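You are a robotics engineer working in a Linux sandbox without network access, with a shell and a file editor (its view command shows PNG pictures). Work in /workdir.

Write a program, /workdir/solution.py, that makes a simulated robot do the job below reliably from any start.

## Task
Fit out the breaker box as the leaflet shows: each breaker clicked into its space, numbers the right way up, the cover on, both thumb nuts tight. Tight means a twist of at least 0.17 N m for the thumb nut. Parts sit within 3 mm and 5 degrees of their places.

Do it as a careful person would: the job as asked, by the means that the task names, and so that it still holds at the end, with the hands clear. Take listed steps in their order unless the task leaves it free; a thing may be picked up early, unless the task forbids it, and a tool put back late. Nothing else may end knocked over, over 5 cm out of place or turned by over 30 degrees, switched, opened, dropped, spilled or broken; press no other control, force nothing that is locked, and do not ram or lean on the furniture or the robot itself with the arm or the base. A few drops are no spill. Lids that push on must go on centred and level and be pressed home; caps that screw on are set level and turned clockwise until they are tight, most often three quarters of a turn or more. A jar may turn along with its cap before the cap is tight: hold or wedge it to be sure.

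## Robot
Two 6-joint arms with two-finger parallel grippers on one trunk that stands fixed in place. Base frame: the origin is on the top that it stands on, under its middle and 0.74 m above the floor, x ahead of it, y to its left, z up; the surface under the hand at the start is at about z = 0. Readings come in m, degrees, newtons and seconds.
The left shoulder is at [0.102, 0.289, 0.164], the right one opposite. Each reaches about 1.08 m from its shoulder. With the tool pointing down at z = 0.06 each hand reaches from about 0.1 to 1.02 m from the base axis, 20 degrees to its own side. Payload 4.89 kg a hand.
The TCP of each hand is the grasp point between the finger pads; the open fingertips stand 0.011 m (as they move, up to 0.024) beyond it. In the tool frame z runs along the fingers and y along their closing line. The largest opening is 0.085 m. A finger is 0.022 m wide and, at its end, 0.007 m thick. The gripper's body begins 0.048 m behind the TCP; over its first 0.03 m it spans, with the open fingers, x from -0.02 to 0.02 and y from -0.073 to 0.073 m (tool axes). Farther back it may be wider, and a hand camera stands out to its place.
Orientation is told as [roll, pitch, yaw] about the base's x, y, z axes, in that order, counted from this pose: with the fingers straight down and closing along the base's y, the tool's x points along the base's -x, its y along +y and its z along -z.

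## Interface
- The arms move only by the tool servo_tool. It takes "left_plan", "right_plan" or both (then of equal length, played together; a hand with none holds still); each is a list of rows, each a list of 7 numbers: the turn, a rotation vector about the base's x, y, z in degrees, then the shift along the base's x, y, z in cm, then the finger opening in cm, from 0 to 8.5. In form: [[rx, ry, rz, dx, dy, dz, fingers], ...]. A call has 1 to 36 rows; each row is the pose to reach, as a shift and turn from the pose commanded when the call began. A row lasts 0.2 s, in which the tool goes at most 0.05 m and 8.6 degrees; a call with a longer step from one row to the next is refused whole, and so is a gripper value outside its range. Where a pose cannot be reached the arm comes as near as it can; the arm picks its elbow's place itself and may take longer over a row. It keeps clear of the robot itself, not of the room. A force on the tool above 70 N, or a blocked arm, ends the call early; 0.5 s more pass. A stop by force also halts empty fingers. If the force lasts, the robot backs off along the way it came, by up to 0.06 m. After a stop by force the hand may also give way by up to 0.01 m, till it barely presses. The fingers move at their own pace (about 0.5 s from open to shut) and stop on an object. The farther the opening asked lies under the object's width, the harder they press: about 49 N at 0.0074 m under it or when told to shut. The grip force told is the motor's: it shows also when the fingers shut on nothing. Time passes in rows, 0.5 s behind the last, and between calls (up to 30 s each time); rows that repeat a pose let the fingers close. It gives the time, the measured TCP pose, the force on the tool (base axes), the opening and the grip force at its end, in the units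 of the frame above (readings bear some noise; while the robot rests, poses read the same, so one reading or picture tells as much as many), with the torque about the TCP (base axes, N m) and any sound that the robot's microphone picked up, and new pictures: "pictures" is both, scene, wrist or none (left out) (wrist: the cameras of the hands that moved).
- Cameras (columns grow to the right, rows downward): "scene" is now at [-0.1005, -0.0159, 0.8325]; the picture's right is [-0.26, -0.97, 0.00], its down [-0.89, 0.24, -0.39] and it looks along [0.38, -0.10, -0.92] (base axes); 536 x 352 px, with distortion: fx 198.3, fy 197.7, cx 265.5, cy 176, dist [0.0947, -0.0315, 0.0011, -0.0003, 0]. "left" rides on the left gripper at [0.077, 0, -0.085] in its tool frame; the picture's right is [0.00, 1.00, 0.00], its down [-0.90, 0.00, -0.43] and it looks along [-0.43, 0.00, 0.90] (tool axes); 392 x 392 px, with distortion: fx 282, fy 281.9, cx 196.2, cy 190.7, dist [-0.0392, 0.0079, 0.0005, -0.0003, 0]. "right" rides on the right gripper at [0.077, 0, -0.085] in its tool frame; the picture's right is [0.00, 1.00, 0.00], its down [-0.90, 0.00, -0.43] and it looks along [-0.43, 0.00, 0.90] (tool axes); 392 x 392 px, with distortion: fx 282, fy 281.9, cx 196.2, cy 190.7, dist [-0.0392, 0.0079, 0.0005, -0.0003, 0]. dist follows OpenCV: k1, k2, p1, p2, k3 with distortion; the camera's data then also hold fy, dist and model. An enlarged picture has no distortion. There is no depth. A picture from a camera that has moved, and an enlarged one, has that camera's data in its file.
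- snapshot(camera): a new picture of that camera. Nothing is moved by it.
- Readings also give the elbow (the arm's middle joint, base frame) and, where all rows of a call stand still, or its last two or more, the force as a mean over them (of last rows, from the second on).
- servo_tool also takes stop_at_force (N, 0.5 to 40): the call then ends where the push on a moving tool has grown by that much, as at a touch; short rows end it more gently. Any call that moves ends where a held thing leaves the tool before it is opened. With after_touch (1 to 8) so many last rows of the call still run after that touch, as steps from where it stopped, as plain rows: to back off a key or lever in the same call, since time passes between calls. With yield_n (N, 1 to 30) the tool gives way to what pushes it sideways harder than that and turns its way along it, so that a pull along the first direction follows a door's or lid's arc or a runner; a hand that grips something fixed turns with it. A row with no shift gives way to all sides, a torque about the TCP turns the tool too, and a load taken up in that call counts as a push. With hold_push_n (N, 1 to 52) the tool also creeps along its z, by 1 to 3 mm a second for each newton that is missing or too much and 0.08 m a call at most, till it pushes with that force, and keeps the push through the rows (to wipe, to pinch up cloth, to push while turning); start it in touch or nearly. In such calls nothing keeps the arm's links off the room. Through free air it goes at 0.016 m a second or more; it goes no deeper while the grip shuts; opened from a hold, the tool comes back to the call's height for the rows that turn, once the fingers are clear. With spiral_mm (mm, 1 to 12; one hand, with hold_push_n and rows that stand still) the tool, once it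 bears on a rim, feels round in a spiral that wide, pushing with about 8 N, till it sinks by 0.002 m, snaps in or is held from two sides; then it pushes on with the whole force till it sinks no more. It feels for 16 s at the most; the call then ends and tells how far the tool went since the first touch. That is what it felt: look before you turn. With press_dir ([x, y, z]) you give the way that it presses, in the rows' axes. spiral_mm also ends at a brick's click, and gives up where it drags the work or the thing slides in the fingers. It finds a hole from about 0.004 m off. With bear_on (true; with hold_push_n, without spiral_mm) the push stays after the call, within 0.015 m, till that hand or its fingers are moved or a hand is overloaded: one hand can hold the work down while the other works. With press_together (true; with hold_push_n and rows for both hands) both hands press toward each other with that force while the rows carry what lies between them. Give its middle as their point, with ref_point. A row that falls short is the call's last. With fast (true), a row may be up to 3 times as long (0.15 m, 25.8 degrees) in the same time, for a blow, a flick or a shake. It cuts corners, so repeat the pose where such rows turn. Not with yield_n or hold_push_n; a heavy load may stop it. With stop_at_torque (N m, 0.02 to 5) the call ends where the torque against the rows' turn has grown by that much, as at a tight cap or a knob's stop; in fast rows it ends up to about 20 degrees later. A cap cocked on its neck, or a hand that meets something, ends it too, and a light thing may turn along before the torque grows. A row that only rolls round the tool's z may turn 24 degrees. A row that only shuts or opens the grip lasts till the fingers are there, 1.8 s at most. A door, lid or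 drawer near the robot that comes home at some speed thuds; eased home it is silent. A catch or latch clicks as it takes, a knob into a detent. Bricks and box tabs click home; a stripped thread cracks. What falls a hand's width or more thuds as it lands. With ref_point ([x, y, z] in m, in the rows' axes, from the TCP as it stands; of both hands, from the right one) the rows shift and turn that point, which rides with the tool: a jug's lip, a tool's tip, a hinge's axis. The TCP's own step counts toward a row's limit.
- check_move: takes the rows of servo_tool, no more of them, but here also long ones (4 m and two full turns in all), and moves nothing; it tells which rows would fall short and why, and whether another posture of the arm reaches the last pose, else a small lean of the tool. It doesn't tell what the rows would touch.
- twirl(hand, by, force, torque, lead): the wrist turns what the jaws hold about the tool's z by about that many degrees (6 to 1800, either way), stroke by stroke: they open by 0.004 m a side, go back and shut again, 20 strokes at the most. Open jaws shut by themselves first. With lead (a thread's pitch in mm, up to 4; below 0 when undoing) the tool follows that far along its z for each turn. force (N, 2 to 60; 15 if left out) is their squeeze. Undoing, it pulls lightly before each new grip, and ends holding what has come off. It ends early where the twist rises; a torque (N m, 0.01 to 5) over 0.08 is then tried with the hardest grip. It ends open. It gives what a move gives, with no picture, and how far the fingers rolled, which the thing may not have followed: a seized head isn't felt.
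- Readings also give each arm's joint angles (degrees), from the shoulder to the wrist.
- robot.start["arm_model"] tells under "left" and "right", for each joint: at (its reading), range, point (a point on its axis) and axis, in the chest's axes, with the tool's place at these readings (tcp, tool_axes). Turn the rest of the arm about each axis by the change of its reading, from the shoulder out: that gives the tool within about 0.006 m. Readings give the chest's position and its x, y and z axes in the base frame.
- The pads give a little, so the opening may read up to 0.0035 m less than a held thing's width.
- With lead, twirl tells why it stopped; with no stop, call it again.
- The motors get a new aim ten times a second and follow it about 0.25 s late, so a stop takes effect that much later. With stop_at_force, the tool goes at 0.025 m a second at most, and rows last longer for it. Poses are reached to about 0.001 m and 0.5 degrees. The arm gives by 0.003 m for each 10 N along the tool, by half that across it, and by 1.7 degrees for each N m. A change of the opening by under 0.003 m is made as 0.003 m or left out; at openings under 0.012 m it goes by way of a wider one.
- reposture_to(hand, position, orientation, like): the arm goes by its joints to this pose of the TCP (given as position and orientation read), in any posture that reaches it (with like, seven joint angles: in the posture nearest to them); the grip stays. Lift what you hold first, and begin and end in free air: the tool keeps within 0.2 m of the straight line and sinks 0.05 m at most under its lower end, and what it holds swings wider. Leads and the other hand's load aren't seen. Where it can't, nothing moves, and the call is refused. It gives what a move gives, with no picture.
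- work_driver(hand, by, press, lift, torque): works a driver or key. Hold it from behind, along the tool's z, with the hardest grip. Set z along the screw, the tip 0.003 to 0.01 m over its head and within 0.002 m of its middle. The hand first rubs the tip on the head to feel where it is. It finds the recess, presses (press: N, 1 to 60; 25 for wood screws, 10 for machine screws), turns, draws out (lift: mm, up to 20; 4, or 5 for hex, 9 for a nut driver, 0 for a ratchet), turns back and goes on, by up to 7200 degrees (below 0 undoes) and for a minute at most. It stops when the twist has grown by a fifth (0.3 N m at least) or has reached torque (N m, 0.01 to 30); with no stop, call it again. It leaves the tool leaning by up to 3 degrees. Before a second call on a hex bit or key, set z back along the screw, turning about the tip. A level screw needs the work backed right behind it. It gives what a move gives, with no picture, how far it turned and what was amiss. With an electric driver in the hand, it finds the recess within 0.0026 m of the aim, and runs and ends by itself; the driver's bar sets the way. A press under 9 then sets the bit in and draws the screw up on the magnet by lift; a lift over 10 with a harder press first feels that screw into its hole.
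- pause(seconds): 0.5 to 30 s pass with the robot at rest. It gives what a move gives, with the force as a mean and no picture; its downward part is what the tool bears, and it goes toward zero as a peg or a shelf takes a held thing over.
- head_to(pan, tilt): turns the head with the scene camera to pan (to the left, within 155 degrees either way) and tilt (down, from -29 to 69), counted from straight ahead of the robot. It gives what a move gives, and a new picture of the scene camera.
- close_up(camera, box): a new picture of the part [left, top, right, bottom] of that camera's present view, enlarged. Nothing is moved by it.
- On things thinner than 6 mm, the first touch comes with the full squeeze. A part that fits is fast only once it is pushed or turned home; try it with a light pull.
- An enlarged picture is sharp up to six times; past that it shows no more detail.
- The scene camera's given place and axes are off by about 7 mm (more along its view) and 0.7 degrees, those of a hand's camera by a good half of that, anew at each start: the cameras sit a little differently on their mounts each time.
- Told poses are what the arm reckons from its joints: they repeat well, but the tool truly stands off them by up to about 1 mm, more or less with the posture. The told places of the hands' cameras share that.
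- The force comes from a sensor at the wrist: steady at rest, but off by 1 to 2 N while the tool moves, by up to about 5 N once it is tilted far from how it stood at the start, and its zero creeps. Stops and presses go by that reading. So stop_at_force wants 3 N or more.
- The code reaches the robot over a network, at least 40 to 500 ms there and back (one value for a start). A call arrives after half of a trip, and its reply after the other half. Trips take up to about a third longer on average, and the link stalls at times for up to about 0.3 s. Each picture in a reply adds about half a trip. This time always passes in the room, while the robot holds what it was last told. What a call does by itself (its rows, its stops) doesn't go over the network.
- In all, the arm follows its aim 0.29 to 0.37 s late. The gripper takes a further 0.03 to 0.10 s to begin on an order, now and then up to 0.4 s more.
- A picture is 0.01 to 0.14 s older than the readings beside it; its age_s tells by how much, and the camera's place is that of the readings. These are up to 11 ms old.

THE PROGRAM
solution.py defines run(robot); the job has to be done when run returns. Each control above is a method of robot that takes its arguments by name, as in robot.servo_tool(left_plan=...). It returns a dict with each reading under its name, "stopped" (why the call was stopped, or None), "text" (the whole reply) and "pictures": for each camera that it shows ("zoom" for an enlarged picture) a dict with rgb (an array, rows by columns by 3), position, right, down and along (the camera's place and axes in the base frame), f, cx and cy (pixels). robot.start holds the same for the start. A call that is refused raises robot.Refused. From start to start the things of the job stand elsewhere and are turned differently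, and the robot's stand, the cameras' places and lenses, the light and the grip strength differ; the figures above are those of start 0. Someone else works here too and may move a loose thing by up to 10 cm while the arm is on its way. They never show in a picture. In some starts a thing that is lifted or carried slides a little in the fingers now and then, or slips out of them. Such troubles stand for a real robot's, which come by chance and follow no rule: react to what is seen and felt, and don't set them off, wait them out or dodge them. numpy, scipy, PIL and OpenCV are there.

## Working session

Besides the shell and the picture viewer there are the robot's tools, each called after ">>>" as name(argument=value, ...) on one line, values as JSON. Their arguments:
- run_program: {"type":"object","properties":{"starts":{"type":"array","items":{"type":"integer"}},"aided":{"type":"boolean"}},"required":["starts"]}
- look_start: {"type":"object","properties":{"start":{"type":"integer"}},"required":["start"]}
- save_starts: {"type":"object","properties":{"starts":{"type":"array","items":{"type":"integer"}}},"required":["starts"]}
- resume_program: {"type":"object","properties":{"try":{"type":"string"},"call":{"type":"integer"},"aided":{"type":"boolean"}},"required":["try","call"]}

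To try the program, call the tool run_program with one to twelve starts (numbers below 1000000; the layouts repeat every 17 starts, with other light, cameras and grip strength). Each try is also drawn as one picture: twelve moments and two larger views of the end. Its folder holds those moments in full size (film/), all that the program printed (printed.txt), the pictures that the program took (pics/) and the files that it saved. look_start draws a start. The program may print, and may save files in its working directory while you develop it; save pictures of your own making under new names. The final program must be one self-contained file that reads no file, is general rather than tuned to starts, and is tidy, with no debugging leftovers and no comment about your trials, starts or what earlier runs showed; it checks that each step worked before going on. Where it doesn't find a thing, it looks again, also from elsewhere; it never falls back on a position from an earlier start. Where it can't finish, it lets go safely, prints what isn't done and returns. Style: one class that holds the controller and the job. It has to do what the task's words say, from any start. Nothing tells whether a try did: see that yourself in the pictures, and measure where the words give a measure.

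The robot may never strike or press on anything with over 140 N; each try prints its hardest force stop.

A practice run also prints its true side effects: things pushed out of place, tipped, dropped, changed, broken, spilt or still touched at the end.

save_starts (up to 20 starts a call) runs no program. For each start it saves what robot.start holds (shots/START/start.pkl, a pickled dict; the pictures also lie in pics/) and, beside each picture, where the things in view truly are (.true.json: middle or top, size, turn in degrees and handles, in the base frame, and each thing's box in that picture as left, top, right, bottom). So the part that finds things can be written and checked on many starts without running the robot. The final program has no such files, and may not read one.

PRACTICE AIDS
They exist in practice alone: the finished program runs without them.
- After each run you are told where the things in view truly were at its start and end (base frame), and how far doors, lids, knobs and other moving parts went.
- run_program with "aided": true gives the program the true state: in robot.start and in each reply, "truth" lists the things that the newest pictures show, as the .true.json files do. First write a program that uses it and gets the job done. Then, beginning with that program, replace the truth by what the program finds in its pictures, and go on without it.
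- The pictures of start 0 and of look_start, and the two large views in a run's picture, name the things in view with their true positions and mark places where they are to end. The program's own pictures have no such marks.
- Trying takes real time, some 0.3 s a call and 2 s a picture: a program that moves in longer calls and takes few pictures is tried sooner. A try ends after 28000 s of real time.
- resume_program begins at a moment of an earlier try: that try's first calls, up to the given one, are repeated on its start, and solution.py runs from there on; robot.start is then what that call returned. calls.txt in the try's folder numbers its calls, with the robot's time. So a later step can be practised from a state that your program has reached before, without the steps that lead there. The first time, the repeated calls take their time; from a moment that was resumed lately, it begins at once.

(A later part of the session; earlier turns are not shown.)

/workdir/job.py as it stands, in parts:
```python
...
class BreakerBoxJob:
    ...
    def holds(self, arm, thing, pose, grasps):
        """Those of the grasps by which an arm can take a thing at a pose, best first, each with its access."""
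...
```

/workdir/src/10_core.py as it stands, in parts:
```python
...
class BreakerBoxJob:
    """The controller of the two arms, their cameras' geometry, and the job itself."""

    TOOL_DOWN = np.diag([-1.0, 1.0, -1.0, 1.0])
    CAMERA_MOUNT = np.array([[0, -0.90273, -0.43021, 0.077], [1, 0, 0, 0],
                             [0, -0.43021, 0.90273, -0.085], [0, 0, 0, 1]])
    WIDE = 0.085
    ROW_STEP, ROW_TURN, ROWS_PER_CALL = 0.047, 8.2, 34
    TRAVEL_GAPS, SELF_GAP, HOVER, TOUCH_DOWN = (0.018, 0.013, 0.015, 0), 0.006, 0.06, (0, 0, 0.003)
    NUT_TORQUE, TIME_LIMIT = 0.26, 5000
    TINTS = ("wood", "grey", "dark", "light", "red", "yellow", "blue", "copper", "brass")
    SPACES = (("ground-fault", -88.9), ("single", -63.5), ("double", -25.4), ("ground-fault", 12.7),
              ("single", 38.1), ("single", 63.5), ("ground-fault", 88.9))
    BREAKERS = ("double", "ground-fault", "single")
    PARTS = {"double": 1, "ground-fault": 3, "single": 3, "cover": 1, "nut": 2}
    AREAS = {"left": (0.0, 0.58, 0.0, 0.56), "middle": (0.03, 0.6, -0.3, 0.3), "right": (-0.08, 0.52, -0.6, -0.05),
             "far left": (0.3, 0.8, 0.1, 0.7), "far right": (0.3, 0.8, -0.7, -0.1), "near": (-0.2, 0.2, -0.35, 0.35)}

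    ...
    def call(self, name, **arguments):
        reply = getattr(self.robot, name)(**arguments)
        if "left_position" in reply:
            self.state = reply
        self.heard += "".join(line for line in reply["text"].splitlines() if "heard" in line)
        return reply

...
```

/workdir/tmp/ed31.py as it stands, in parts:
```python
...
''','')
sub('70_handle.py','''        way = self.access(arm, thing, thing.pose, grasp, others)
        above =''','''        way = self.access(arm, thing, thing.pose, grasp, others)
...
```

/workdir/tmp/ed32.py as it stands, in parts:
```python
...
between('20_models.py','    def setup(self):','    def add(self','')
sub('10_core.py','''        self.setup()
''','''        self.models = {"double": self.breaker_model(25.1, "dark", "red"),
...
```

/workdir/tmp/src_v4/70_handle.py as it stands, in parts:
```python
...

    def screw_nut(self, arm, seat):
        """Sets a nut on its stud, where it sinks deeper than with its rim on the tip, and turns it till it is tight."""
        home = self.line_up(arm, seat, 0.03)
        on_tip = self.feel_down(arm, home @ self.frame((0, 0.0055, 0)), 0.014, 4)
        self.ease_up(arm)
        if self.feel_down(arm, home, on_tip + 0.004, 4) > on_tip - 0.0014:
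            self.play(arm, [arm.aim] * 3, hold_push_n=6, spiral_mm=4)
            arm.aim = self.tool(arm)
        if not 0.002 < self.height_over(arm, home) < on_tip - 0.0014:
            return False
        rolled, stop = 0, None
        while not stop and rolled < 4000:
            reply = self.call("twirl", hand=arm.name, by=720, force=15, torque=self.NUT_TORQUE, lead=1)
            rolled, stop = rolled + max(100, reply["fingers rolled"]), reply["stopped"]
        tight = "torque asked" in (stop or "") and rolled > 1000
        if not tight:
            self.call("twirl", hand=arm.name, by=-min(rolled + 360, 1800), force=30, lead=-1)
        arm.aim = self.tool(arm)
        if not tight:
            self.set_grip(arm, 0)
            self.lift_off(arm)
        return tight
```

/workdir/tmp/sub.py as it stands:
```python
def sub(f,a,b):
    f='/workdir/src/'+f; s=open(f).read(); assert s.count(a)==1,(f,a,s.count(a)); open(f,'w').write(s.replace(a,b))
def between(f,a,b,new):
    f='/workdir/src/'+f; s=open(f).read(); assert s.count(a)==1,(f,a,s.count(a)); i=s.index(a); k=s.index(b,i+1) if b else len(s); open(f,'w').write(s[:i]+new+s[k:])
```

```bash
cd /workdir; ls tmp/t_*.py; grep -l "torque" tmp/t_*.py dev.py; ls runs | tr '\n' ' '; for f in $(grep -l "torque" tmp/t_*.py); do echo "== $f"; cat $f | cut -c1-220; done; tail -12 runs/023_start201/calls.txt; grep twirl runs/023_start201/calls.txt
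```

```text
tmp/t_brk.py
tmp/t_cover.py
tmp/t_data.py
tmp/t_drop.py
tmp/t_end.py
tmp/t_none.py
tmp/t_nut.py
tmp/t_park.py
tmp/t_self.py
tmp/t_cover.py
dev.py
002_start1 003_start0 004_start0 005_start0 006_start0 007_start0 008_start0 008_start1 008_start2 008_start3 008_start4 008_start5 008_start6 008_start7 008_start8 009_start0 009_start4 009_start8 010_start0 010_start1 010_start10 010_start11 010_start12 010_start13 010_start2 010_start3 010_start5 010_start6 010_start7 010_start9 011_start13 011_start3 012_start3 013_start3 014_start3 015_start3 016_start3 017_start17 017_start18 017_start19 017_start21 017_start22 017_start23 017_start24 017_start25 017_start26 017_start27 017_start28 017_start29 020_start13 020_start3 021_start17 021_start19 021_start20 021_start22 021_start23 021_start25 021_start28 021_start29 021_start30 021_start31 021_start32 021_start33 022_start35 022_start37 022_start38 022_start39 022_start40 022_start41 022_start42 022_start44 022_start47 022_start48 022_start49 022_start50 023_start200 023_start201 023_start202 023_start203 023_start204 023_start205 023_start206 023_start207 023_start208 023_start209 023_start210 023_start211 == tmp/t_cover.py
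def run(robot):
    j=resumed(robot,'011_start3',179); L,R=j.arms; j.ncall=216
    t=j.loose('single')[0]; t.seat=j.frame((0.0635,0,0.011)); j.move_box(j.box.pose)
    steps=list(j.steps())
    def lay(self,arm,seat):
        self.verbose=True
        home=self.line_up(arm,seat,0.04)
        end=self.carry(home@arm.load.pose,arm.load.grasp.pose[:3,3]*[1,0,0]); axis=self.unit(self.cross(self.box.pose[:3,3]-end,np.array([0,0,1.])))
        def tool(h,tilt): return self.frame(end+[0,0,h],axis*tilt)@self.shifted(home,-end)
        self.slide(arm,tool(0.028,2)); self.picture(self.head,self.carry(self.box.pose,self.box.model.marks[:,:3]))
        for h,t in ((0.018,2),(0.012,2),(0.008,2),(0.004,2),(0.002,2),(0.002,1),(0.002,0),(0,0),(-0.002,0),(-0.002,-1)):
            if self.slide(arm,tool(h,t),step=0.002,stop_at_force=5): break
        self.verbose=False
    Dev.lay_cover=lay
    try:
        j.install(*steps[7][1:])
        c=[t for t in j.things if t.kind=='cover'][0]; V=j.look(R if j.parked(L) else L,j.middle(c),0.3,2); p=c.pose; j.refit(c,V); log('cover vs seat',j.difference(p,c.pose)); c.pose=p
        def screw(self,arm,seat):
            self.verbose=True
            home=self.line_up(arm,seat,0.03)
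            self.slide(arm,self.shifted(home,(0,0,0.016))); self.picture(arm)
            self.slide(arm,self.shifted(home,(0,0,-0.002)),step=0.002,stop_at_force=4); self.picture(arm)
            log('height',self.height_over(arm,home),np.degrees(self.angles(arm)))
            for i in range(3):
                r=self.call('twirl',hand=arm.name,by=720,force=15,torque=0.22,lead=1.0); log(r['text'][-700:]); log({k:v for k,v in r.items() if not k.startswith(('left','right','text','chest'))})
                log('height',self.height_over(arm,home),np.degrees(self.angles(arm))); self.picture(arm)
                if r['stopped']: break
            arm.aim=self.tool(arm); self.verbose=False
        Dev.screw_nut=screw
        j.install(*steps[8][1:])
    except Exception: log(traceback.format_exc())
341 832.0 s servo_tool
342 833.2 s servo_tool
343 834.3 s servo_tool
344 835.7 s servo_tool
345 886.0 s twirl
346 938.1 s twirl
347 991.0 s twirl
348 1003.6 s twirl
349 1004.7 s servo_tool
350 1006.2 s servo_tool
351 1012.3 s servo_tool
352 1014.2 s servo_tool
317 669.8 s twirl
318 721.5 s twirl
319 773.5 s twirl
320 786.1 s twirl
345 886.0 s twirl
346 938.1 s twirl
347 991.0 s twirl
348 1003.6 s twirl
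```

```bash
cd /workdir; cp solution.py tmp/solution_023.py; cat > solution.py <<'EOF'
import numpy as np
def run(robot):
    s=robot.start
    hand=min(("left","right"),key=lambda h:s[h+"_position"][2])
    def go(rz,grip):
        return robot.servo_tool(**{hand+"_plan":[[0,0,rz,0,0,0,grip]]*4})
    def nuts():
        t=robot.snapshot(camera=hand).get("truth") or []
        t=t.values() if isinstance(t,dict) else t
        return [{k:v for k,v in x.items() if k in("middle","turn","turn_deg","turned")} or x for x in t if "nut" in str(x.get("name",x))]
    r=robot.pause(seconds=1); print(hand,"open zero",r[hand+"_torque"],r[hand+"_orientation"],nuts())
    zero=r[hand+"_torque"][2]
    r=go(0,0); print("gripped",r[hand+"_torque"],r[hand+"_opening"],r[hand+"_finger_force"])
    total=0
    for step in [-0.25]*6+[0.25]*6+[0.25]*8+[1]*6+[4]*3:
        r=go(step,0); total+=step
        print("cmd %+.2f yaw %.2f twist %+.3f"%(total,r[hand+"_orientation"][2],r[hand+"_torque"][2]-zero))
        if total in(-1.5,0,2,8,20): print("   ",nuts())
EOF
```

```text
(no output)
```

>>> resume_program(try="023_start201", call=348, aided=true)

```text
start 201: the program ran to its end; ended at 1052 s after 37 calls; force stops 0; side effects: sub nut1 is still touched; picture: runs/024_start201/film.png
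truly, at the start (base frame, m): breaker box middle [0.308, 0.008, 0.034], turned 169.0 degrees; slotted steel cover middle [0.316, -0.293, 0.036], turned -83.0 degrees; ground-fault breaker middle [0.21, 0.271, 0.044], turned -94.0 degrees; single breaker middle [0.332, 0.428, 0.044], turned -94.0 degrees; double breaker middle [0.205, 0.424, 0.034], turned 55.0 degrees; ground-fault breaker middle [0.328, 0.372, 0.044], turned -94.0 degrees; single breaker middle [0.319, 0.257, 0.044], turned -94.0 degrees; single breaker middle [0.215, 0.333, 0.044], turned -94.0 degrees; ground-fault breaker middle [0.3, 0.316, 0.021], turned 129.0 degrees; thumb nut middle [0.113, -0.18, 0.008], turned 154.0 degrees; thumb nut middle [0.018, -0.206, 0.008], turned 38.0 degrees; leaflet middle [0.56, 0.05, 0.133], turned -90.0 degrees; cover board middle [0.286, -0.296, 0.012], turned -83.0 degrees
truly, at the end (base frame, m): breaker box middle [0.306, 0.009, 0.034], turned 169.0 degrees; slotted steel cover middle [0.306, 0.009, 0.07], turned 168.0 degrees; ground-fault breaker middle [0.294, 0.011, 0.046], turned 168.0 degrees; single breaker middle [0.269, 0.016, 0.046], turned 169.0 degrees; double breaker middle [0.331, 0.004, 0.046], turned 169.0 degrees; ground-fault breaker middle [0.393, -0.009, 0.046], turned 169.0 degrees; single breaker middle [0.368, -0.004, 0.046], turned 169.0 degrees; single breaker middle [0.244, 0.021, 0.046], turned 169.0 degrees; ground-fault breaker middle [0.219, 0.026, 0.046], turned 169.0 degrees; thumb nut middle [0.293, -0.058, 0.067], turned 159.0 degrees; thumb nut middle [0.32, 0.075, 0.067], turned 139.0 degrees; leaflet middle [0.56, 0.05, 0.133], turned -90.0 degrees; breaker board middle [0.271, 0.347, 0.005], turned -94.0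 degrees; cover board middle [0.286, -0.296, 0.012], turned -83.0 degrees
_top_z': [0.059, 0.075]}]
gripped [0.05, 0.06, -0.16] 0.0243 47.9
cmd -0.25 yaw -44.60 twist +0.000
cmd -0.50 yaw -45.00 twist +0.040
cmd -0.75 yaw -45.10 twist -0.100
cmd -1.00 yaw -45.20 twist +0.050
cmd -1.25 yaw -45.50 twist +0.020
cmd -1.50 yaw -45.70 twist -0.170
    [{'name': 'thumb nut', 'centre': [0.293, -0.058, 0.067], 'size': [0.025, 0.025, 0.016], 'yaw': 159.0, 'tilt': 0, 'foot_top_z': [0.059, 0.075]}, {'name': 'thumb nut', 'centre': [0.32, 0.075, 0.067], 'size': [0.025, 0.025, 0.016], 'yaw': 119.0, 'tilt': 0, 'foot_top_z': [0.059, 0.075]}]
cmd -1.25 yaw -45.70 twist -0.050
cmd -1.00 yaw -45.70 twist +0.140
cmd -0.75 yaw -45.40 twist +0.060
cmd -0.50 yaw -45.00 twist -0.030
cmd -0.25 yaw -44.90 twist +0.030
cmd +0.00 yaw -44.60 twist -0.180
    [{'name': 'thumb nut', 'centre': [0.293, -0.058, 0.067], 'size': [0.025, 0.025, 0.016], 'yaw': 159.0, 'tilt': 0, 'foot_top_z': [0.059, 0.075]}, {'name': 'thumb nut', 'centre': [0.32, 0.075, 0.067], 'size': [0.025, 0.025, 0.016], 'yaw': 119.0, 'tilt': 0, 'foot_top_z': [0.059, 0.075]}]
cmd +0.25 yaw -44.30 twist -0.170
cmd +0.50 yaw -44.10 twist -0.170
cmd +0.75 yaw -43.80 twist -0.010
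cmd +1.00 yaw -43.50 twist -0.270
cmd +1.25 yaw -43.40 twist -0.150
cmd +1.50 yaw -43.10 twist +0.100
cmd +1.75 yaw -43.00 twist +0.090
cmd +2.00 yaw -42.70 twist -0.090
    [{'name': 'thumb nut', 'centre': [0.293, -0.058, 0.067], 'size': [0.025, 0.025, 0.016], 'yaw': 159.0, 'tilt': 0, 'foot_top_z': [0.059, 0.075]}, {'name': 'thumb nut', 'centre': [0.32, 0.075, 0.067], 'size': [0.025, 0.025, 0.016], 'yaw': 121.0, 'tilt': 0, 'foot_top_z': [0.059, 0.075]}]
cmd +3.00 yaw -41.80 twist -0.250
cmd +4.00 yaw -40.40 twist -0.030
cmd +5.00 yaw -39.70 twist -0.120
cmd +6.00 yaw -38.60 twist -0.210
cmd +7.00 yaw -37.70 twist -0.190
cmd +8.00 yaw -36.60 twist +0.040
    [{'name': 'thumb nut', 'centre': [0.293, -0.058, 0.067], 'size': [0.025, 0.025, 0.016], 'yaw': 159.0, 'tilt': 0, 'foot_top_z': [0.059, 0.075]}, {'name': 'thumb nut', 'centre': [0.32, 0.075, 0.067], 'size': [0.025, 0.025, 0.016], 'yaw': 126.0, 'tilt': 0, 'foot_top_z': [0.059, 0.075]}]
cmd +12.00 yaw -32.70 twist -0.050
cmd +16.00 yaw -28.70 twist -0.120
cmd +20.00 yaw -24.30 twist -0.050
    [{'name': 'thumb nut', 'centre': [0.293, -0.058, 0.067], 'size': [0.025, 0.025, 0.016], 'yaw': 159.0, 'tilt': 0, 'foot_top_z': [0.059, 0.075]}, {'name': 'thumb nut', 'centre': [0.32, 0.075, 0.067], 'size': [0.025, 0.025, 0.016], 'yaw': 139.0, 'tilt': 0, 'foot_top_z': [0.059, 0.075]}]
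```

```bash
cd /workdir; head -3 runs/024_start201/printed.txt | cut -c1-200; cat > solution.py <<'EOF'
import numpy as np
def run(robot):
    s=robot.start
    hand=min(("left","right"),key=lambda h:s[h+"_position"][2])
    def go(rz,grip):
        return robot.servo_tool(**{hand+"_plan":[[0,0,rz,0,0,0,grip]]*3})
    def nuts():
        t=robot.snapshot(camera=hand).get("truth") or []
        return [(x['yaw'],x['centre'][2]) for x in t if "nut" in x["name"]][-1]
    def mean(n=14):
        R=[robot.pause(seconds=0.5) for _ in range(n)]; T=np.array([r[hand+"_torque"][2] for r in R])
        return "twist %+.3f sd %.3f yaw %.2f"%(T.mean(),T.std(),R[-1][hand+"_orientation"][2])
    print(s["text"][-500:])
    print(hand,"open",mean(8),nuts())
    r=go(0,0); print("gripped",mean(),nuts()); print(r["text"][:900])
    total=0
    for step in [-1,-1,-1,-2,-2,-3,-5,-5,-5,-5]:
        r=go(step,0); total+=step
        print("cmd %+.1f"%total,mean(),nuts(),[l for l in r["text"].split("\n") if "heard" in l or "stop" in l])
    go(0,3.7); print("open",mean(8),nuts())
EOF
```

```text
left open zero [0.02, 0.12, 0.0] [0.6, -0.3, -44.5] [{'name': 'thumb nut', 'centre': [0.293, -0.058, 0.067], 'size': [0.025, 0.025, 0.016], 'yaw': 159.0, 'tilt': 0, 'foot_top_z': [0.059, 0.075]}, {'na
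gripped [0.05, 0.06, -0.16] 0.0243 47.9
cmd -0.25 yaw -44.60 twist +0.000
```

>>> resume_program(try="023_start201", call=348, aided=true)

```text
start 201: the program ran to its end; ended at 1201 s after 195 calls; force stops 0; side effects: none; picture: runs/025_start201/film.png
truly, at the start (base frame, m): breaker box middle [0.308, 0.008, 0.034], turned 169.0 degrees; slotted steel cover middle [0.316, -0.293, 0.036], turned -83.0 degrees; ground-fault breaker middle [0.21, 0.271, 0.044], turned -94.0 degrees; single breaker middle [0.332, 0.428, 0.044], turned -94.0 degrees; double breaker middle [0.205, 0.424, 0.034], turned 55.0 degrees; ground-fault breaker middle [0.328, 0.372, 0.044], turned -94.0 degrees; single breaker middle [0.319, 0.257, 0.044], turned -94.0 degrees; single breaker middle [0.215, 0.333, 0.044], turned -94.0 degrees; ground-fault breaker middle [0.3, 0.316, 0.021], turned 129.0 degrees; thumb nut middle [0.113, -0.18, 0.008], turned 154.0 degrees; thumb nut middle [0.018, -0.206, 0.008], turned 38.0 degrees; leaflet middle [0.56, 0.05, 0.133], turned -90.0 degrees; cover board middle [0.286, -0.296, 0.012], turned -83.0 degrees
truly, at the end (base frame, m): breaker box middle [0.306, 0.009, 0.034], turned 169.0 degrees; slotted steel cover middle [0.306, 0.008, 0.07], turned 168.0 degrees; ground-fault breaker middle [0.294, 0.011, 0.046], turned 168.0 degrees; single breaker middle [0.269, 0.016, 0.046], turned 169.0 degrees; double breaker middle [0.331, 0.003, 0.046], turned 169.0 degrees; ground-fault breaker middle [0.393, -0.009, 0.046], turned 169.0 degrees; single breaker middle [0.368, -0.004, 0.046], turned 169.0 degrees; single breaker middle [0.244, 0.021, 0.046], turned 169.0 degrees; ground-fault breaker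 middle [0.219, 0.026, 0.046], turned 169.0 degrees; thumb nut middle [0.293, -0.058, 0.067], turned 159.0 degrees; thumb nut middle [0.32, 0.075, 0.067], turned 114.0 degrees; leaflet middle [0.56, 0.05, 0.133], turned -90.0 degrees; breaker board middle [0.271, 0.347, 0.005], turned -94.0 degrees; cover board middle [0.286, -0.296, 0.012], turned -83.0 degrees
.1, 0.1, -154.5]
right_wrist_force: [1.1, -0.7, 0.4]
right_mean force: [1.17, -0.71, 0.51]
right_torque: [0.06, 0.19, -0.02]
right_opening: 0.0365
right_finger_force: 0.1
right_joint angles: [-154.9, -27.1, 0.0, 122.0, 94.8, 89.9, -0.4]
right_elbow: [0.2378, -0.3441, 0.5419]
chest position: [0.0, -0.0001, 0.1641]
chest axes: [[1.0, 0.0, 0.0], [0.0, 1.0, 0.0], [0.0, 0.0, 1.0]]
head pan, tilt: [-0.1, 66.1]
fingers rolled: 13.0
strokes: 2
stopped: the twist at the wrist rose to the torque asked for
left open twist +0.003 sd 0.004 yaw -44.50 (119.0, 0.067)
gripped twist -0.043 sd 0.093 yaw -44.60 (119.0, 0.067)
time_s: 1013.5
left_position: [0.3182, 0.0753, 0.088]
left_orientation: [0.5, -0.3, -44.6]
left_wrist_force: [0.2, -0.1, 1.5]
left_mean force: [0.59, -0.33, 1.0]
left_torque: [0.2, -0.02, -0.05]
left_opening: 0.0243
left_finger_force: 47.8
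left_joint angles: [35.3, 2.0, 0.0, 129.5, 131.7, 90.5, -9.2]
left_elbow: [0.068, 0.4059, 0.5888]
right_position: [-0.1517, -0.6673, 0.2663]
right_orientation: [0.1, 0.1, -154.5]
right_wrist_force: [1.2, -0.5, 0.8]
right_mean force: [1.13, -0.62, 0.51]
right_torque: [0.02, 0.19, -0.01]
right_opening: 0.0365
right_finger_force: 0.0
right_joint angles: [-154.9, -27.1, 0.0, 122.0, 94.8, 89.9, -0.4]
right_elbow: [0.2378, -0.3441, 0.5419]
left joints allow a turn about the tool's z of: [160.0, -180.0]
chest position: [0.0, -0.0001, 0.1641]
chest axes: [[1.0, 0.0, 0.0], [0.0, 1.0, 0.0], [0.0, 0.0, 1.0]]
head pan, tilt: [-0.1, 66.1]
cmd -1.0 twist +0.000 sd 0.107 yaw -45.30 (119.0, 0.067) []
cmd -2.0 twist +0.044 sd 0.098 yaw -46.20 (119.0, 0.067) []
cmd -3.0 twist +0.048 sd 0.101 yaw -47.10 (119.0, 0.067) []
cmd -5.0 twist +0.093 sd 0.091 yaw -48.90 (118.0, 0.067) []
cmd -7.0 twist +0.135 sd 0.104 yaw -51.00 (117.0, 0.067) []
cmd -10.0 twist +0.154 sd 0.078 yaw -53.80 (115.0, 0.067) []
cmd -15.0 twist +0.160 sd 0.102 yaw -59.20 (113.0, 0.067) []
cmd -20.0 twist +0.067 sd 0.124 yaw -64.30 (113.0, 0.067) []
cmd -25.0 twist -0.014 sd 0.102 yaw -69.40 (113.0, 0.067) []
cmd -30.0 twist -0.104 sd 0.115 yaw -74.70 (114.0, 0.067) []
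open twist +0.007 sd 0.004 yaw -74.20 (114.0, 0.067)
```

```bash
cd /workdir; cat runs/025_start201/printed.txt | cut -c1-260
```

```text
.1, 0.1, -154.5]
right_wrist_force: [1.1, -0.7, 0.4]
right_mean force: [1.17, -0.71, 0.51]
right_torque: [0.06, 0.19, -0.02]
right_opening: 0.0365
right_finger_force: 0.1
right_joint angles: [-154.9, -27.1, 0.0, 122.0, 94.8, 89.9, -0.4]
right_elbow: [0.2378, -0.3441, 0.5419]
chest position: [0.0, -0.0001, 0.1641]
chest axes: [[1.0, 0.0, 0.0], [0.0, 1.0, 0.0], [0.0, 0.0, 1.0]]
head pan, tilt: [-0.1, 66.1]
fingers rolled: 13.0
strokes: 2
stopped: the twist at the wrist rose to the torque asked for
left open twist +0.003 sd 0.004 yaw -44.50 (119.0, 0.067)
gripped twist -0.043 sd 0.093 yaw -44.60 (119.0, 0.067)
time_s: 1013.5
left_position: [0.3182, 0.0753, 0.088]
left_orientation: [0.5, -0.3, -44.6]
left_wrist_force: [0.2, -0.1, 1.5]
left_mean force: [0.59, -0.33, 1.0]
left_torque: [0.2, -0.02, -0.05]
left_opening: 0.0243
left_finger_force: 47.8
left_joint angles: [35.3, 2.0, 0.0, 129.5, 131.7, 90.5, -9.2]
left_elbow: [0.068, 0.4059, 0.5888]
right_position: [-0.1517, -0.6673, 0.2663]
right_orientation: [0.1, 0.1, -154.5]
right_wrist_force: [1.2, -0.5, 0.8]
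right_mean force: [1.13, -0.62, 0.51]
right_torque: [0.02, 0.19, -0.01]
right_opening: 0.0365
right_finger_force: 0.0
right_joint angles: [-154.9, -27.1, 0.0, 122.0, 94.8, 89.9, -0.4]
right_elbow: [0.2378, -0.3441, 0.5419]
left joints allow a turn about the tool's z of: [160.0, -180.0]
chest position: [0.0, -0.0001, 0.1641]
chest axes: [[1.0, 0.0, 0.0], [0.0, 1.0, 0.0], [0.0, 0.0, 1.0]]
head pan, tilt: [-0.1, 66.1]
cmd -1.0 twist +0.000 sd 0.107 yaw -45.30 (119.0, 0.067) []
cmd -2.0 twist +0.044 sd 0.098 yaw -46.20 (119.0, 0.067) []
cmd -3.0 twist +0.048 sd 0.101 yaw -47.10 (119.0, 0.067) []
cmd -5.0 twist +0.093 sd 0.091 yaw -48.90 (118.0, 0.067) []
cmd -7.0 twist +0.135 sd 0.104 yaw -51.00 (117.0, 0.067) []
cmd -10.0 twist +0.154 sd 0.078 yaw -53.80 (115.0, 0.067) []
cmd -15.0 twist +0.160 sd 0.102 yaw -59.20 (113.0, 0.067) []
cmd -20.0 twist +0.067 sd 0.124 yaw -64.30 (113.0, 0.067) []
cmd -25.0 twist -0.014 sd 0.102 yaw -69.40 (113.0, 0.067) []
cmd -30.0 twist -0.104 sd 0.115 yaw -74.70 (114.0, 0.067) []
open twist +0.007 sd 0.004 yaw -74.20 (114.0, 0.067)
```

```bash
cd /workdir; cat > solution.py <<'EOF'
import numpy as np
def run(robot):
    s=robot.start
    hand=min(("left","right"),key=lambda h:s[h+"_position"][2])
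    def rows(L,**k): return robot.servo_tool(**{hand+"_plan":[[0,0,rz,0,0,0,g] for rz,g in L]},**k)
    def nuts():
        t=robot.snapshot(camera=hand).get("truth") or []
        return [(x['yaw'],x['centre'][2]) for x in t if "nut" in x["name"]][-1],[x['yaw'] for x in t if "box" in x["name"]]
    def mean(n=8):
        R=[robot.pause(seconds=0.5) for _ in range(n)]; T=np.array([r[hand+"_torque"][2] for r in R])
        return "twist %+.3f sd %.3f yaw %.1f grip %.0f"%(T.mean(),T.std(),R[-1][hand+"_orientation"][2],R[-1][hand+"_finger_force"])
    def ex(r): return [l[:90] for l in r["text"].split("\n") if l.startswith(("heard","stop","fingers","strokes")) or "heard" in l]
    def loosen(total):
        rows([(0,0)]*3)
        for k in range(total//15):
            rows([(5,0),(10,0),(15,0)]); print("  loosened",15*(k+1),mean(6),nuts())
        rows([(0,3.7)]*3); rows([(-15*(k+1),3.7) for k in range(total//15)])
    for g in (2.4,2.2,2.0):
        rows([(0,g)]*4); print("grip",g,mean()); rows([(0,3.7)]*3)
    loosen(90)
    print("twirls",nuts())
    for T in (0.04,0.07,0.1,0.14,0.18,0.22,0.26,0.26,0.32,0.4,0.5,0.7):
        r=robot.twirl(hand=hand,by=120,force=15,torque=T,lead=1); print("twirl",T,nuts(),"%.1f"%r[hand+"_orientation"][2],ex(r))
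EOF
```

```text
(no output)
```

>>> resume_program(try="023_start201", call=348, aided=true)

```text
start 201: the program ran to its end; ended at 1246 s after 106 calls; force stops 0; side effects: none; picture: runs/026_start201/film.png
truly, at the start (base frame, m): breaker box middle [0.308, 0.008, 0.034], turned 169.0 degrees; slotted steel cover middle [0.316, -0.293, 0.036], turned -83.0 degrees; ground-fault breaker middle [0.21, 0.271, 0.044], turned -94.0 degrees; single breaker middle [0.332, 0.428, 0.044], turned -94.0 degrees; double breaker middle [0.205, 0.424, 0.034], turned 55.0 degrees; ground-fault breaker middle [0.328, 0.372, 0.044], turned -94.0 degrees; single breaker middle [0.319, 0.257, 0.044], turned -94.0 degrees; single breaker middle [0.215, 0.333, 0.044], turned -94.0 degrees; ground-fault breaker middle [0.3, 0.316, 0.021], turned 129.0 degrees; thumb nut middle [0.113, -0.18, 0.008], turned 154.0 degrees; thumb nut middle [0.018, -0.206, 0.008], turned 38.0 degrees; leaflet middle [0.56, 0.05, 0.133], turned -90.0 degrees; cover board middle [0.286, -0.296, 0.012], turned -83.0 degrees
truly, at the end (base frame, m): breaker box middle [0.306, 0.009, 0.034], turned 169.0 degrees; slotted steel cover middle [0.306, 0.009, 0.07], turned 168.0 degrees; ground-fault breaker middle [0.293, 0.012, 0.046], turned 169.0 degrees; single breaker middle [0.269, 0.017, 0.046], turned 169.0 degrees; double breaker middle [0.331, 0.004, 0.046], turned 169.0 degrees; ground-fault breaker middle [0.393, -0.008, 0.046], turned 169.0 degrees; single breaker middle [0.368, -0.003, 0.046], turned 169.0 degrees; single breaker middle [0.244, 0.022, 0.046], turned 169.0 degrees; ground-fault breaker middle [0.219, 0.026, 0.046], turned 169.0 degrees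; thumb nut middle [0.293, -0.058, 0.067], turned 160.0 degrees; thumb nut middle [0.319, 0.076, 0.067], turned 111.0 degrees; leaflet middle [0.56, 0.05, 0.133], turned -90.0 degrees; breaker board middle [0.271, 0.347, 0.005], turned -94.0 degrees; cover board middle [0.286, -0.296, 0.012], turned -83.0 degrees
grip 2.4 twist -0.001 sd 0.006 yaw -44.5 grip 0
grip 2.2 twist -0.065 sd 0.044 yaw -44.6 grip 18
grip 2.0 twist -0.012 sd 0.041 yaw -44.6 grip 23
  loosened 15 twist +0.078 sd 0.037 yaw -29.4 grip 48 ((134.0, 0.067), [169.0])
  loosened 30 twist -0.008 sd 0.004 yaw -14.3 grip 47 ((149.0, 0.067), [169.0])
  loosened 45 twist -0.003 sd 0.005 yaw 0.6 grip 47 ((164.0, 0.067), [169.0])
  loosened 60 twist -0.015 sd 0.005 yaw 15.6 grip 48 ((179.0, 0.067), [169.0])
  loosened 75 twist -0.018 sd 0.004 yaw 30.6 grip 48 ((-166.0, 0.067), [169.0])
  loosened 90 twist -0.015 sd 0.005 yaw 45.4 grip 48 ((-151.0, 0.067), [169.0])
twirls ((-151.0, 0.067), [169.0])
twirl 0.04 ((138.0, 0.067), [169.0]) -116.5 ['fingers rolled: 61.0', 'strokes: 3', 'stopped: the twist at the wrist rose to the torque asked for']
twirl 0.07 ((136.0, 0.067), [169.0]) -116.8 ['fingers rolled: 0.0', 'strokes: 2', 'stopped: the twist at the wrist rose to the torque asked for']
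twirl 0.1 ((136.0, 0.067), [169.0]) -116.9 ['fingers rolled: 0.0', 'strokes: 2', 'stopped: the twist at the wrist rose to the torque asked for']
twirl 0.14 ((133.0, 0.067), [169.0]) -120.9 ['fingers rolled: 0.0', 'strokes: 2', 'stopped: the twist at the wrist rose to the torque asked for']
twirl 0.18 ((130.0, 0.067), [169.0]) -124.4 ['fingers rolled: 0.0', 'strokes: 2', 'stopped: the twist at the wrist rose to the torque asked for']
twirl 0.22 ((128.0, 0.067), [169.0]) -126.8 ['fingers rolled: 0.0', 'strokes: 2', 'stopped: the twist at the wrist rose to the torque asked for']
twirl 0.26 ((123.0, 0.067), [169.0]) -130.6 ['fingers rolled: 0.0', 'strokes: 2', 'stopped: the twist at the wrist rose to the torque asked for']
twirl 0.26 ((120.0, 0.067), [169.0]) -134.5 ['fingers rolled: 0.0', 'strokes: 2', 'stopped: the twist at the wrist rose to the torque asked for']
twirl 0.32 ((116.0, 0.067), [169.0]) -139.5 ['fingers rolled: 0.0', 'strokes: 2', 'stopped: the twist at the wrist rose to the torque asked for']
twirl 0.4 ((114.0, 0.067), [169.0]) -144.4 ['fingers rolled: 0.0', 'strokes: 2', 'stopped: the twist at the wrist rose to the torque asked for']
twirl 0.5 ((112.0, 0.067), [169.0]) -143.3 ['fingers rolled: 120.0', 'strokes: 2']
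twirl 0.7 ((111.0, 0.067), [169.0]) -143.1 ['fingers rolled: 120.0', 'strokes: 2']
```

```bash
cd /workdir; cat runs/026_start201/printed.txt | cut -c1-260
```

```text
grip 2.4 twist -0.001 sd 0.006 yaw -44.5 grip 0
grip 2.2 twist -0.065 sd 0.044 yaw -44.6 grip 18
grip 2.0 twist -0.012 sd 0.041 yaw -44.6 grip 23
  loosened 15 twist +0.078 sd 0.037 yaw -29.4 grip 48 ((134.0, 0.067), [169.0])
  loosened 30 twist -0.008 sd 0.004 yaw -14.3 grip 47 ((149.0, 0.067), [169.0])
  loosened 45 twist -0.003 sd 0.005 yaw 0.6 grip 47 ((164.0, 0.067), [169.0])
  loosened 60 twist -0.015 sd 0.005 yaw 15.6 grip 48 ((179.0, 0.067), [169.0])
  loosened 75 twist -0.018 sd 0.004 yaw 30.6 grip 48 ((-166.0, 0.067), [169.0])
  loosened 90 twist -0.015 sd 0.005 yaw 45.4 grip 48 ((-151.0, 0.067), [169.0])
twirls ((-151.0, 0.067), [169.0])
twirl 0.04 ((138.0, 0.067), [169.0]) -116.5 ['fingers rolled: 61.0', 'strokes: 3', 'stopped: the twist at the wrist rose to the torque asked for']
twirl 0.07 ((136.0, 0.067), [169.0]) -116.8 ['fingers rolled: 0.0', 'strokes: 2', 'stopped: the twist at the wrist rose to the torque asked for']
twirl 0.1 ((136.0, 0.067), [169.0]) -116.9 ['fingers rolled: 0.0', 'strokes: 2', 'stopped: the twist at the wrist rose to the torque asked for']
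twirl 0.14 ((133.0, 0.067), [169.0]) -120.9 ['fingers rolled: 0.0', 'strokes: 2', 'stopped: the twist at the wrist rose to the torque asked for']
twirl 0.18 ((130.0, 0.067), [169.0]) -124.4 ['fingers rolled: 0.0', 'strokes: 2', 'stopped: the twist at the wrist rose to the torque asked for']
twirl 0.22 ((128.0, 0.067), [169.0]) -126.8 ['fingers rolled: 0.0', 'strokes: 2', 'stopped: the twist at the wrist rose to the torque asked for']
twirl 0.26 ((123.0, 0.067), [169.0]) -130.6 ['fingers rolled: 0.0', 'strokes: 2', 'stopped: the twist at the wrist rose to the torque asked for']
twirl 0.26 ((120.0, 0.067), [169.0]) -134.5 ['fingers rolled: 0.0', 'strokes: 2', 'stopped: the twist at the wrist rose to the torque asked for']
twirl 0.32 ((116.0, 0.067), [169.0]) -139.5 ['fingers rolled: 0.0', 'strokes: 2', 'stopped: the twist at the wrist rose to the torque asked for']
twirl 0.4 ((114.0, 0.067), [169.0]) -144.4 ['fingers rolled: 0.0', 'strokes: 2', 'stopped: the twist at the wrist rose to the torque asked for']
twirl 0.5 ((112.0, 0.067), [169.0]) -143.3 ['fingers rolled: 120.0', 'strokes: 2']
twirl 0.7 ((111.0, 0.067), [169.0]) -143.1 ['fingers rolled: 120.0', 'strokes: 2']
```

```bash
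cd /workdir/tmp; cat > ed33.py <<'EOF'
from sub import *
sub('10_core.py','NUT_TORQUE, TIME_LIMIT = 0.26, 5000','NUT_TORQUES, TIME_LIMIT = (0.32, 0.26, 0.21), 5000')
between('70_handle.py','''        rolled, stop = 0, None
''','''        if not tight:
            self.call("twirl"''','''        rolled, tight = self.tighten(arm)
''')
sub('70_handle.py','''    def screw_nut(self, arm, seat):''','''    def twirl(self, arm, by, torque):
        """Turns a nut on. Gives how far the fingers rolled and why they stopped, if they did."""
        reply = self.call("twirl", hand=arm.name, by=by, force=15, torque=torque, lead=1)
        return reply["fingers rolled"], reply["stopped"] or ""

    def tighten(self, arm):
        """Turns a nut on till it stops, then tries it again, harder if the grip holds.

        Gives how far the fingers rolled and whether it is tight; one that stops within a few turns has only jammed.
        """
        rolled = 0
        while rolled < 4000:
            angle, stop = self.twirl(arm, 720, self.NUT_TORQUES[1])
            rolled += max(100, angle)
            if stop and "torque asked" not in stop:
                break
            trials = (self.twirl(arm, 30, torque)[1] for torque in self.NUT_TORQUES)
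            if (stop or rolled > 2800) and any("torque asked" in trial for trial in trials):
                return rolled, rolled > 1000
        return rolled, False

    def screw_nut(self, arm, seat):''')
EOF
python ed33.py; cd ..; python build.py; tail -22 src/70_handle.py
python - <<'EOF'
import re
for s in (204,205):
    L=[l.split() for l in open('/workdir/runs/023_start%d/calls.txt'%s)]
    # long runs of servo calls without a picture
    run=[]
    for l in L+[['0','0','s','x']]:
        if l[3]=='servo_tool': run.append(l)
        else:
            if len(run)>=12: print(s,run[0][0],run[-1][0],run[0][1],run[-1][1],len(run))
            run=[]
EOF
```

```text
1826 lines
            if (stop or rolled > 2800) and any("torque asked" in trial for trial in trials):
                return rolled, rolled > 1000
        return rolled, False

    def screw_nut(self, arm, seat):
        """Sets a nut on its stud, where it sinks deeper than with its rim on the tip, and turns it till it is tight."""
        home = self.line_up(arm, seat, 0.03)
        on_tip = self.feel_down(arm, home @ self.frame((0, 0.0055, 0)), 0.014, 4)
        self.ease_up(arm)
        if self.feel_down(arm, home, on_tip + 0.004, 4) > on_tip - 0.0014:
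            self.play(arm, [arm.aim] * 3, hold_push_n=6, spiral_mm=4)
            arm.aim = self.tool(arm)
        if not 0.002 < self.height_over(arm, home) < on_tip - 0.0014:
            return False
        rolled, tight = self.tighten(arm)
        if not tight:
            self.call("twirl", hand=arm.name, by=-min(rolled + 360, 1800), force=30, lead=-1)
        arm.aim = self.tool(arm)
        if not tight:
            self.set_grip(arm, 0)
            self.lift_off(arm)
        return tight
204 311 342 655.4 701.3 32
204 346 377 705.5 751.3 32
204 379 411 752.8 802.8 33
205 366 400 768.8 815.8 35
205 402 436 817.1 864.1 35
205 438 470 865.3 912.8 33
```

```bash
cd /workdir; for s in 204 205; do echo $s; awk -v a=$([ $s = 204 ] && echo 270 || echo 325) '$1>=a && $1<a+190 && $4!="servo_tool"{printf "%s:%s ",$1,$4}' runs/023_start$s/calls.txt; echo; done; ls runs/023_start204/pics | grep png | tr '\n' ' ' | cut -c1-3000
```

```text
204
274:close_up 276:close_up 278:close_up 281:check_move 282:close_up 285:close_up 289:close_up 290:check_move 296:close_up 298:close_up 301:check_move 302:close_up 305:close_up 310:close_up 343:close_up 345:close_up 378:close_up 412:close_up 413:check_move 421:close_up 423:close_up 425:check_move 426:close_up 429:close_up 433:close_up 441:close_up 443:close_up 445:close_up 447:check_move 448:close_up 451:close_up 455:close_up 456:check_move 
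205
330:close_up 332:close_up 334:close_up 336:check_move 337:close_up 340:close_up 344:close_up 345:check_move 351:close_up 353:close_up 355:check_move 356:close_up 359:close_up 363:close_up 365:close_up 401:close_up 437:close_up 471:close_up 472:check_move 480:close_up 482:close_up 484:check_move 485:close_up 488:close_up 492:close_up 500:close_up 502:close_up 504:close_up 506:check_move 507:close_up 510:close_up 514:close_up 
000_left.png 000_right.png 000_scene.png 003_scene.png 008_zoom.png 009_zoom.png 012_zoom.png 014_zoom.png 017_zoom.png 019_zoom.png 022_zoom.png 028_zoom.png 030_zoom.png 033_zoom.png 036_zoom.png 038_zoom.png 044_zoom.png 045_zoom.png 046_zoom.png 049_zoom.png 051_zoom.png 054_zoom.png 061_zoom.png 063_zoom.png 067_zoom.png 070_zoom.png 075_zoom.png 084_zoom.png 086_zoom.png 089_zoom.png 093_zoom.png 097_zoom.png 108_zoom.png 110_zoom.png 114_zoom.png 118_zoom.png 120_zoom.png 123_zoom.png 125_zoom.png 128_zoom.png 131_zoom.png 136_zoom.png 144_zoom.png 146_zoom.png 149_zoom.png 152_zoom.png 157_zoom.png 167_zoom.png 169_zoom.png 171_zoom.png 174_zoom.png 178_zoom.png 182_zoom.png 192_zoom.png 194_zoom.png 196_zoom.png 199_zoom.png 203_zoom.png 211_zoom.png 215_zoom.png 217_zoom.png 219_zoom.png 222_zoom.png 224_zoom.png 227_zoom.png 230_zoom.png 234_zoom.png 243_zoom.png 245_zoom.png 247_zoom.png 250_zoom.png 254_zoom.png 258_zoom.png 265_zoom.png 267_zoom.png 272_zoom.png 275_zoom.png 279_zoom.png 288_zoom.png 290_zoom.png 292_zoom.png 295_zoom.png 298_zoom.png 303_zoom.png 312_zoom.png 314_zoom.png 316_zoom.png 321_zoom.png 324_zoom.png 328_zoom.png 335_zoom.png 337_zoom.png 342_zoom.png 345_zoom.png 350_zoom.png 384_zoom.png 387_zoom.png 421_zoom.png 456_zoom.png 465_zoom.png 467_zoom.png 470_zoom.png 474_zoom.png 478_zoom.png 486_zoom.png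 488_zoom.png 490_zoom.png 493_zoom.png 497_zoom.png 501_zoom.png 508_zoom.png 510_zoom.png 513_zoom.png 516_zoom.png 520_zoom.png 522_zoom.png 531_zoom.png 535_zoom.png 537_zoom.png 539_zoom.png 542_zoom.png 545_zoom.png 550_zoom.png 552_zoom.png 554_zoom.png 561_zoom.png 563_zoom.png 568_zoom.png 570_zoom.png 573_zoom.png 576_zoom.png 580_zoom.png 595_zoom.png 597_zoom.png 603_zoom.png 605_zoom.png 611_zoom.png 613_zoom.png 618_zoom.png 620_zoom.png 630_zoom.png 632_zoom.png 635_zoom.png 638_zoom.png 642_zoom.png 651_zoom.png 653_zoom.png 657_zoom.png 660_zoom.png 664_zoom.png 
```

```bash
cd /workdir; cat > tmp/pp.py <<'EOF'
# pp.py out cols scale run call...   (pictures of a plain run by call number)
import sys,glob,cv2,numpy as np
out,cols,sc=sys.argv[1],int(sys.argv[2]),float(sys.argv[3]); ims=[]
for a in sys.argv[4:]:
    if '_' in a:
        run=a; C=[int(l.split()[0]) for l in open('/workdir/runs/%s/calls.txt'%run) if l.split()[3]=='close_up']
        P=sorted(glob.glob('/workdir/runs/%s/pics/*_zoom.png'%run),key=lambda f:int(f.split('/')[-1].split('_')[0])); assert len(P)==len(C); continue
    im=cv2.imread(P[C.index(int(a))]); im=cv2.resize(im,None,fx=sc*392/im.shape[0],fy=sc*392/im.shape[0],interpolation=cv2.INTER_CUBIC); im=(255*(im/255.)**0.75).astype(np.uint8)
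    cv2.putText(im,run[9:]+':'+a,(3,14),0,0.5,(0,255,255),1); ims.append(im)
h=max(i.shape[0] for i in ims);w=max(i.shape[1] for i in ims)
ims=[cv2.copyMakeBorder(i,0,h-i.shape[0],0,w-i.shape[1],0) for i in ims]
while len(ims)%cols: ims.append(ims[0]*0)
cv2.imwrite(out,np.vstack([np.hstack(ims[i:i+cols]) for i in range(0,len(ims),cols)]))
EOF
python tmp/pp.py tmp/m.png 4 1.2 023_start204 296 298 305 310 343 412 421 433 023_start205 351 353 359 363 365 471 480 492
```

```text
(no output)
```

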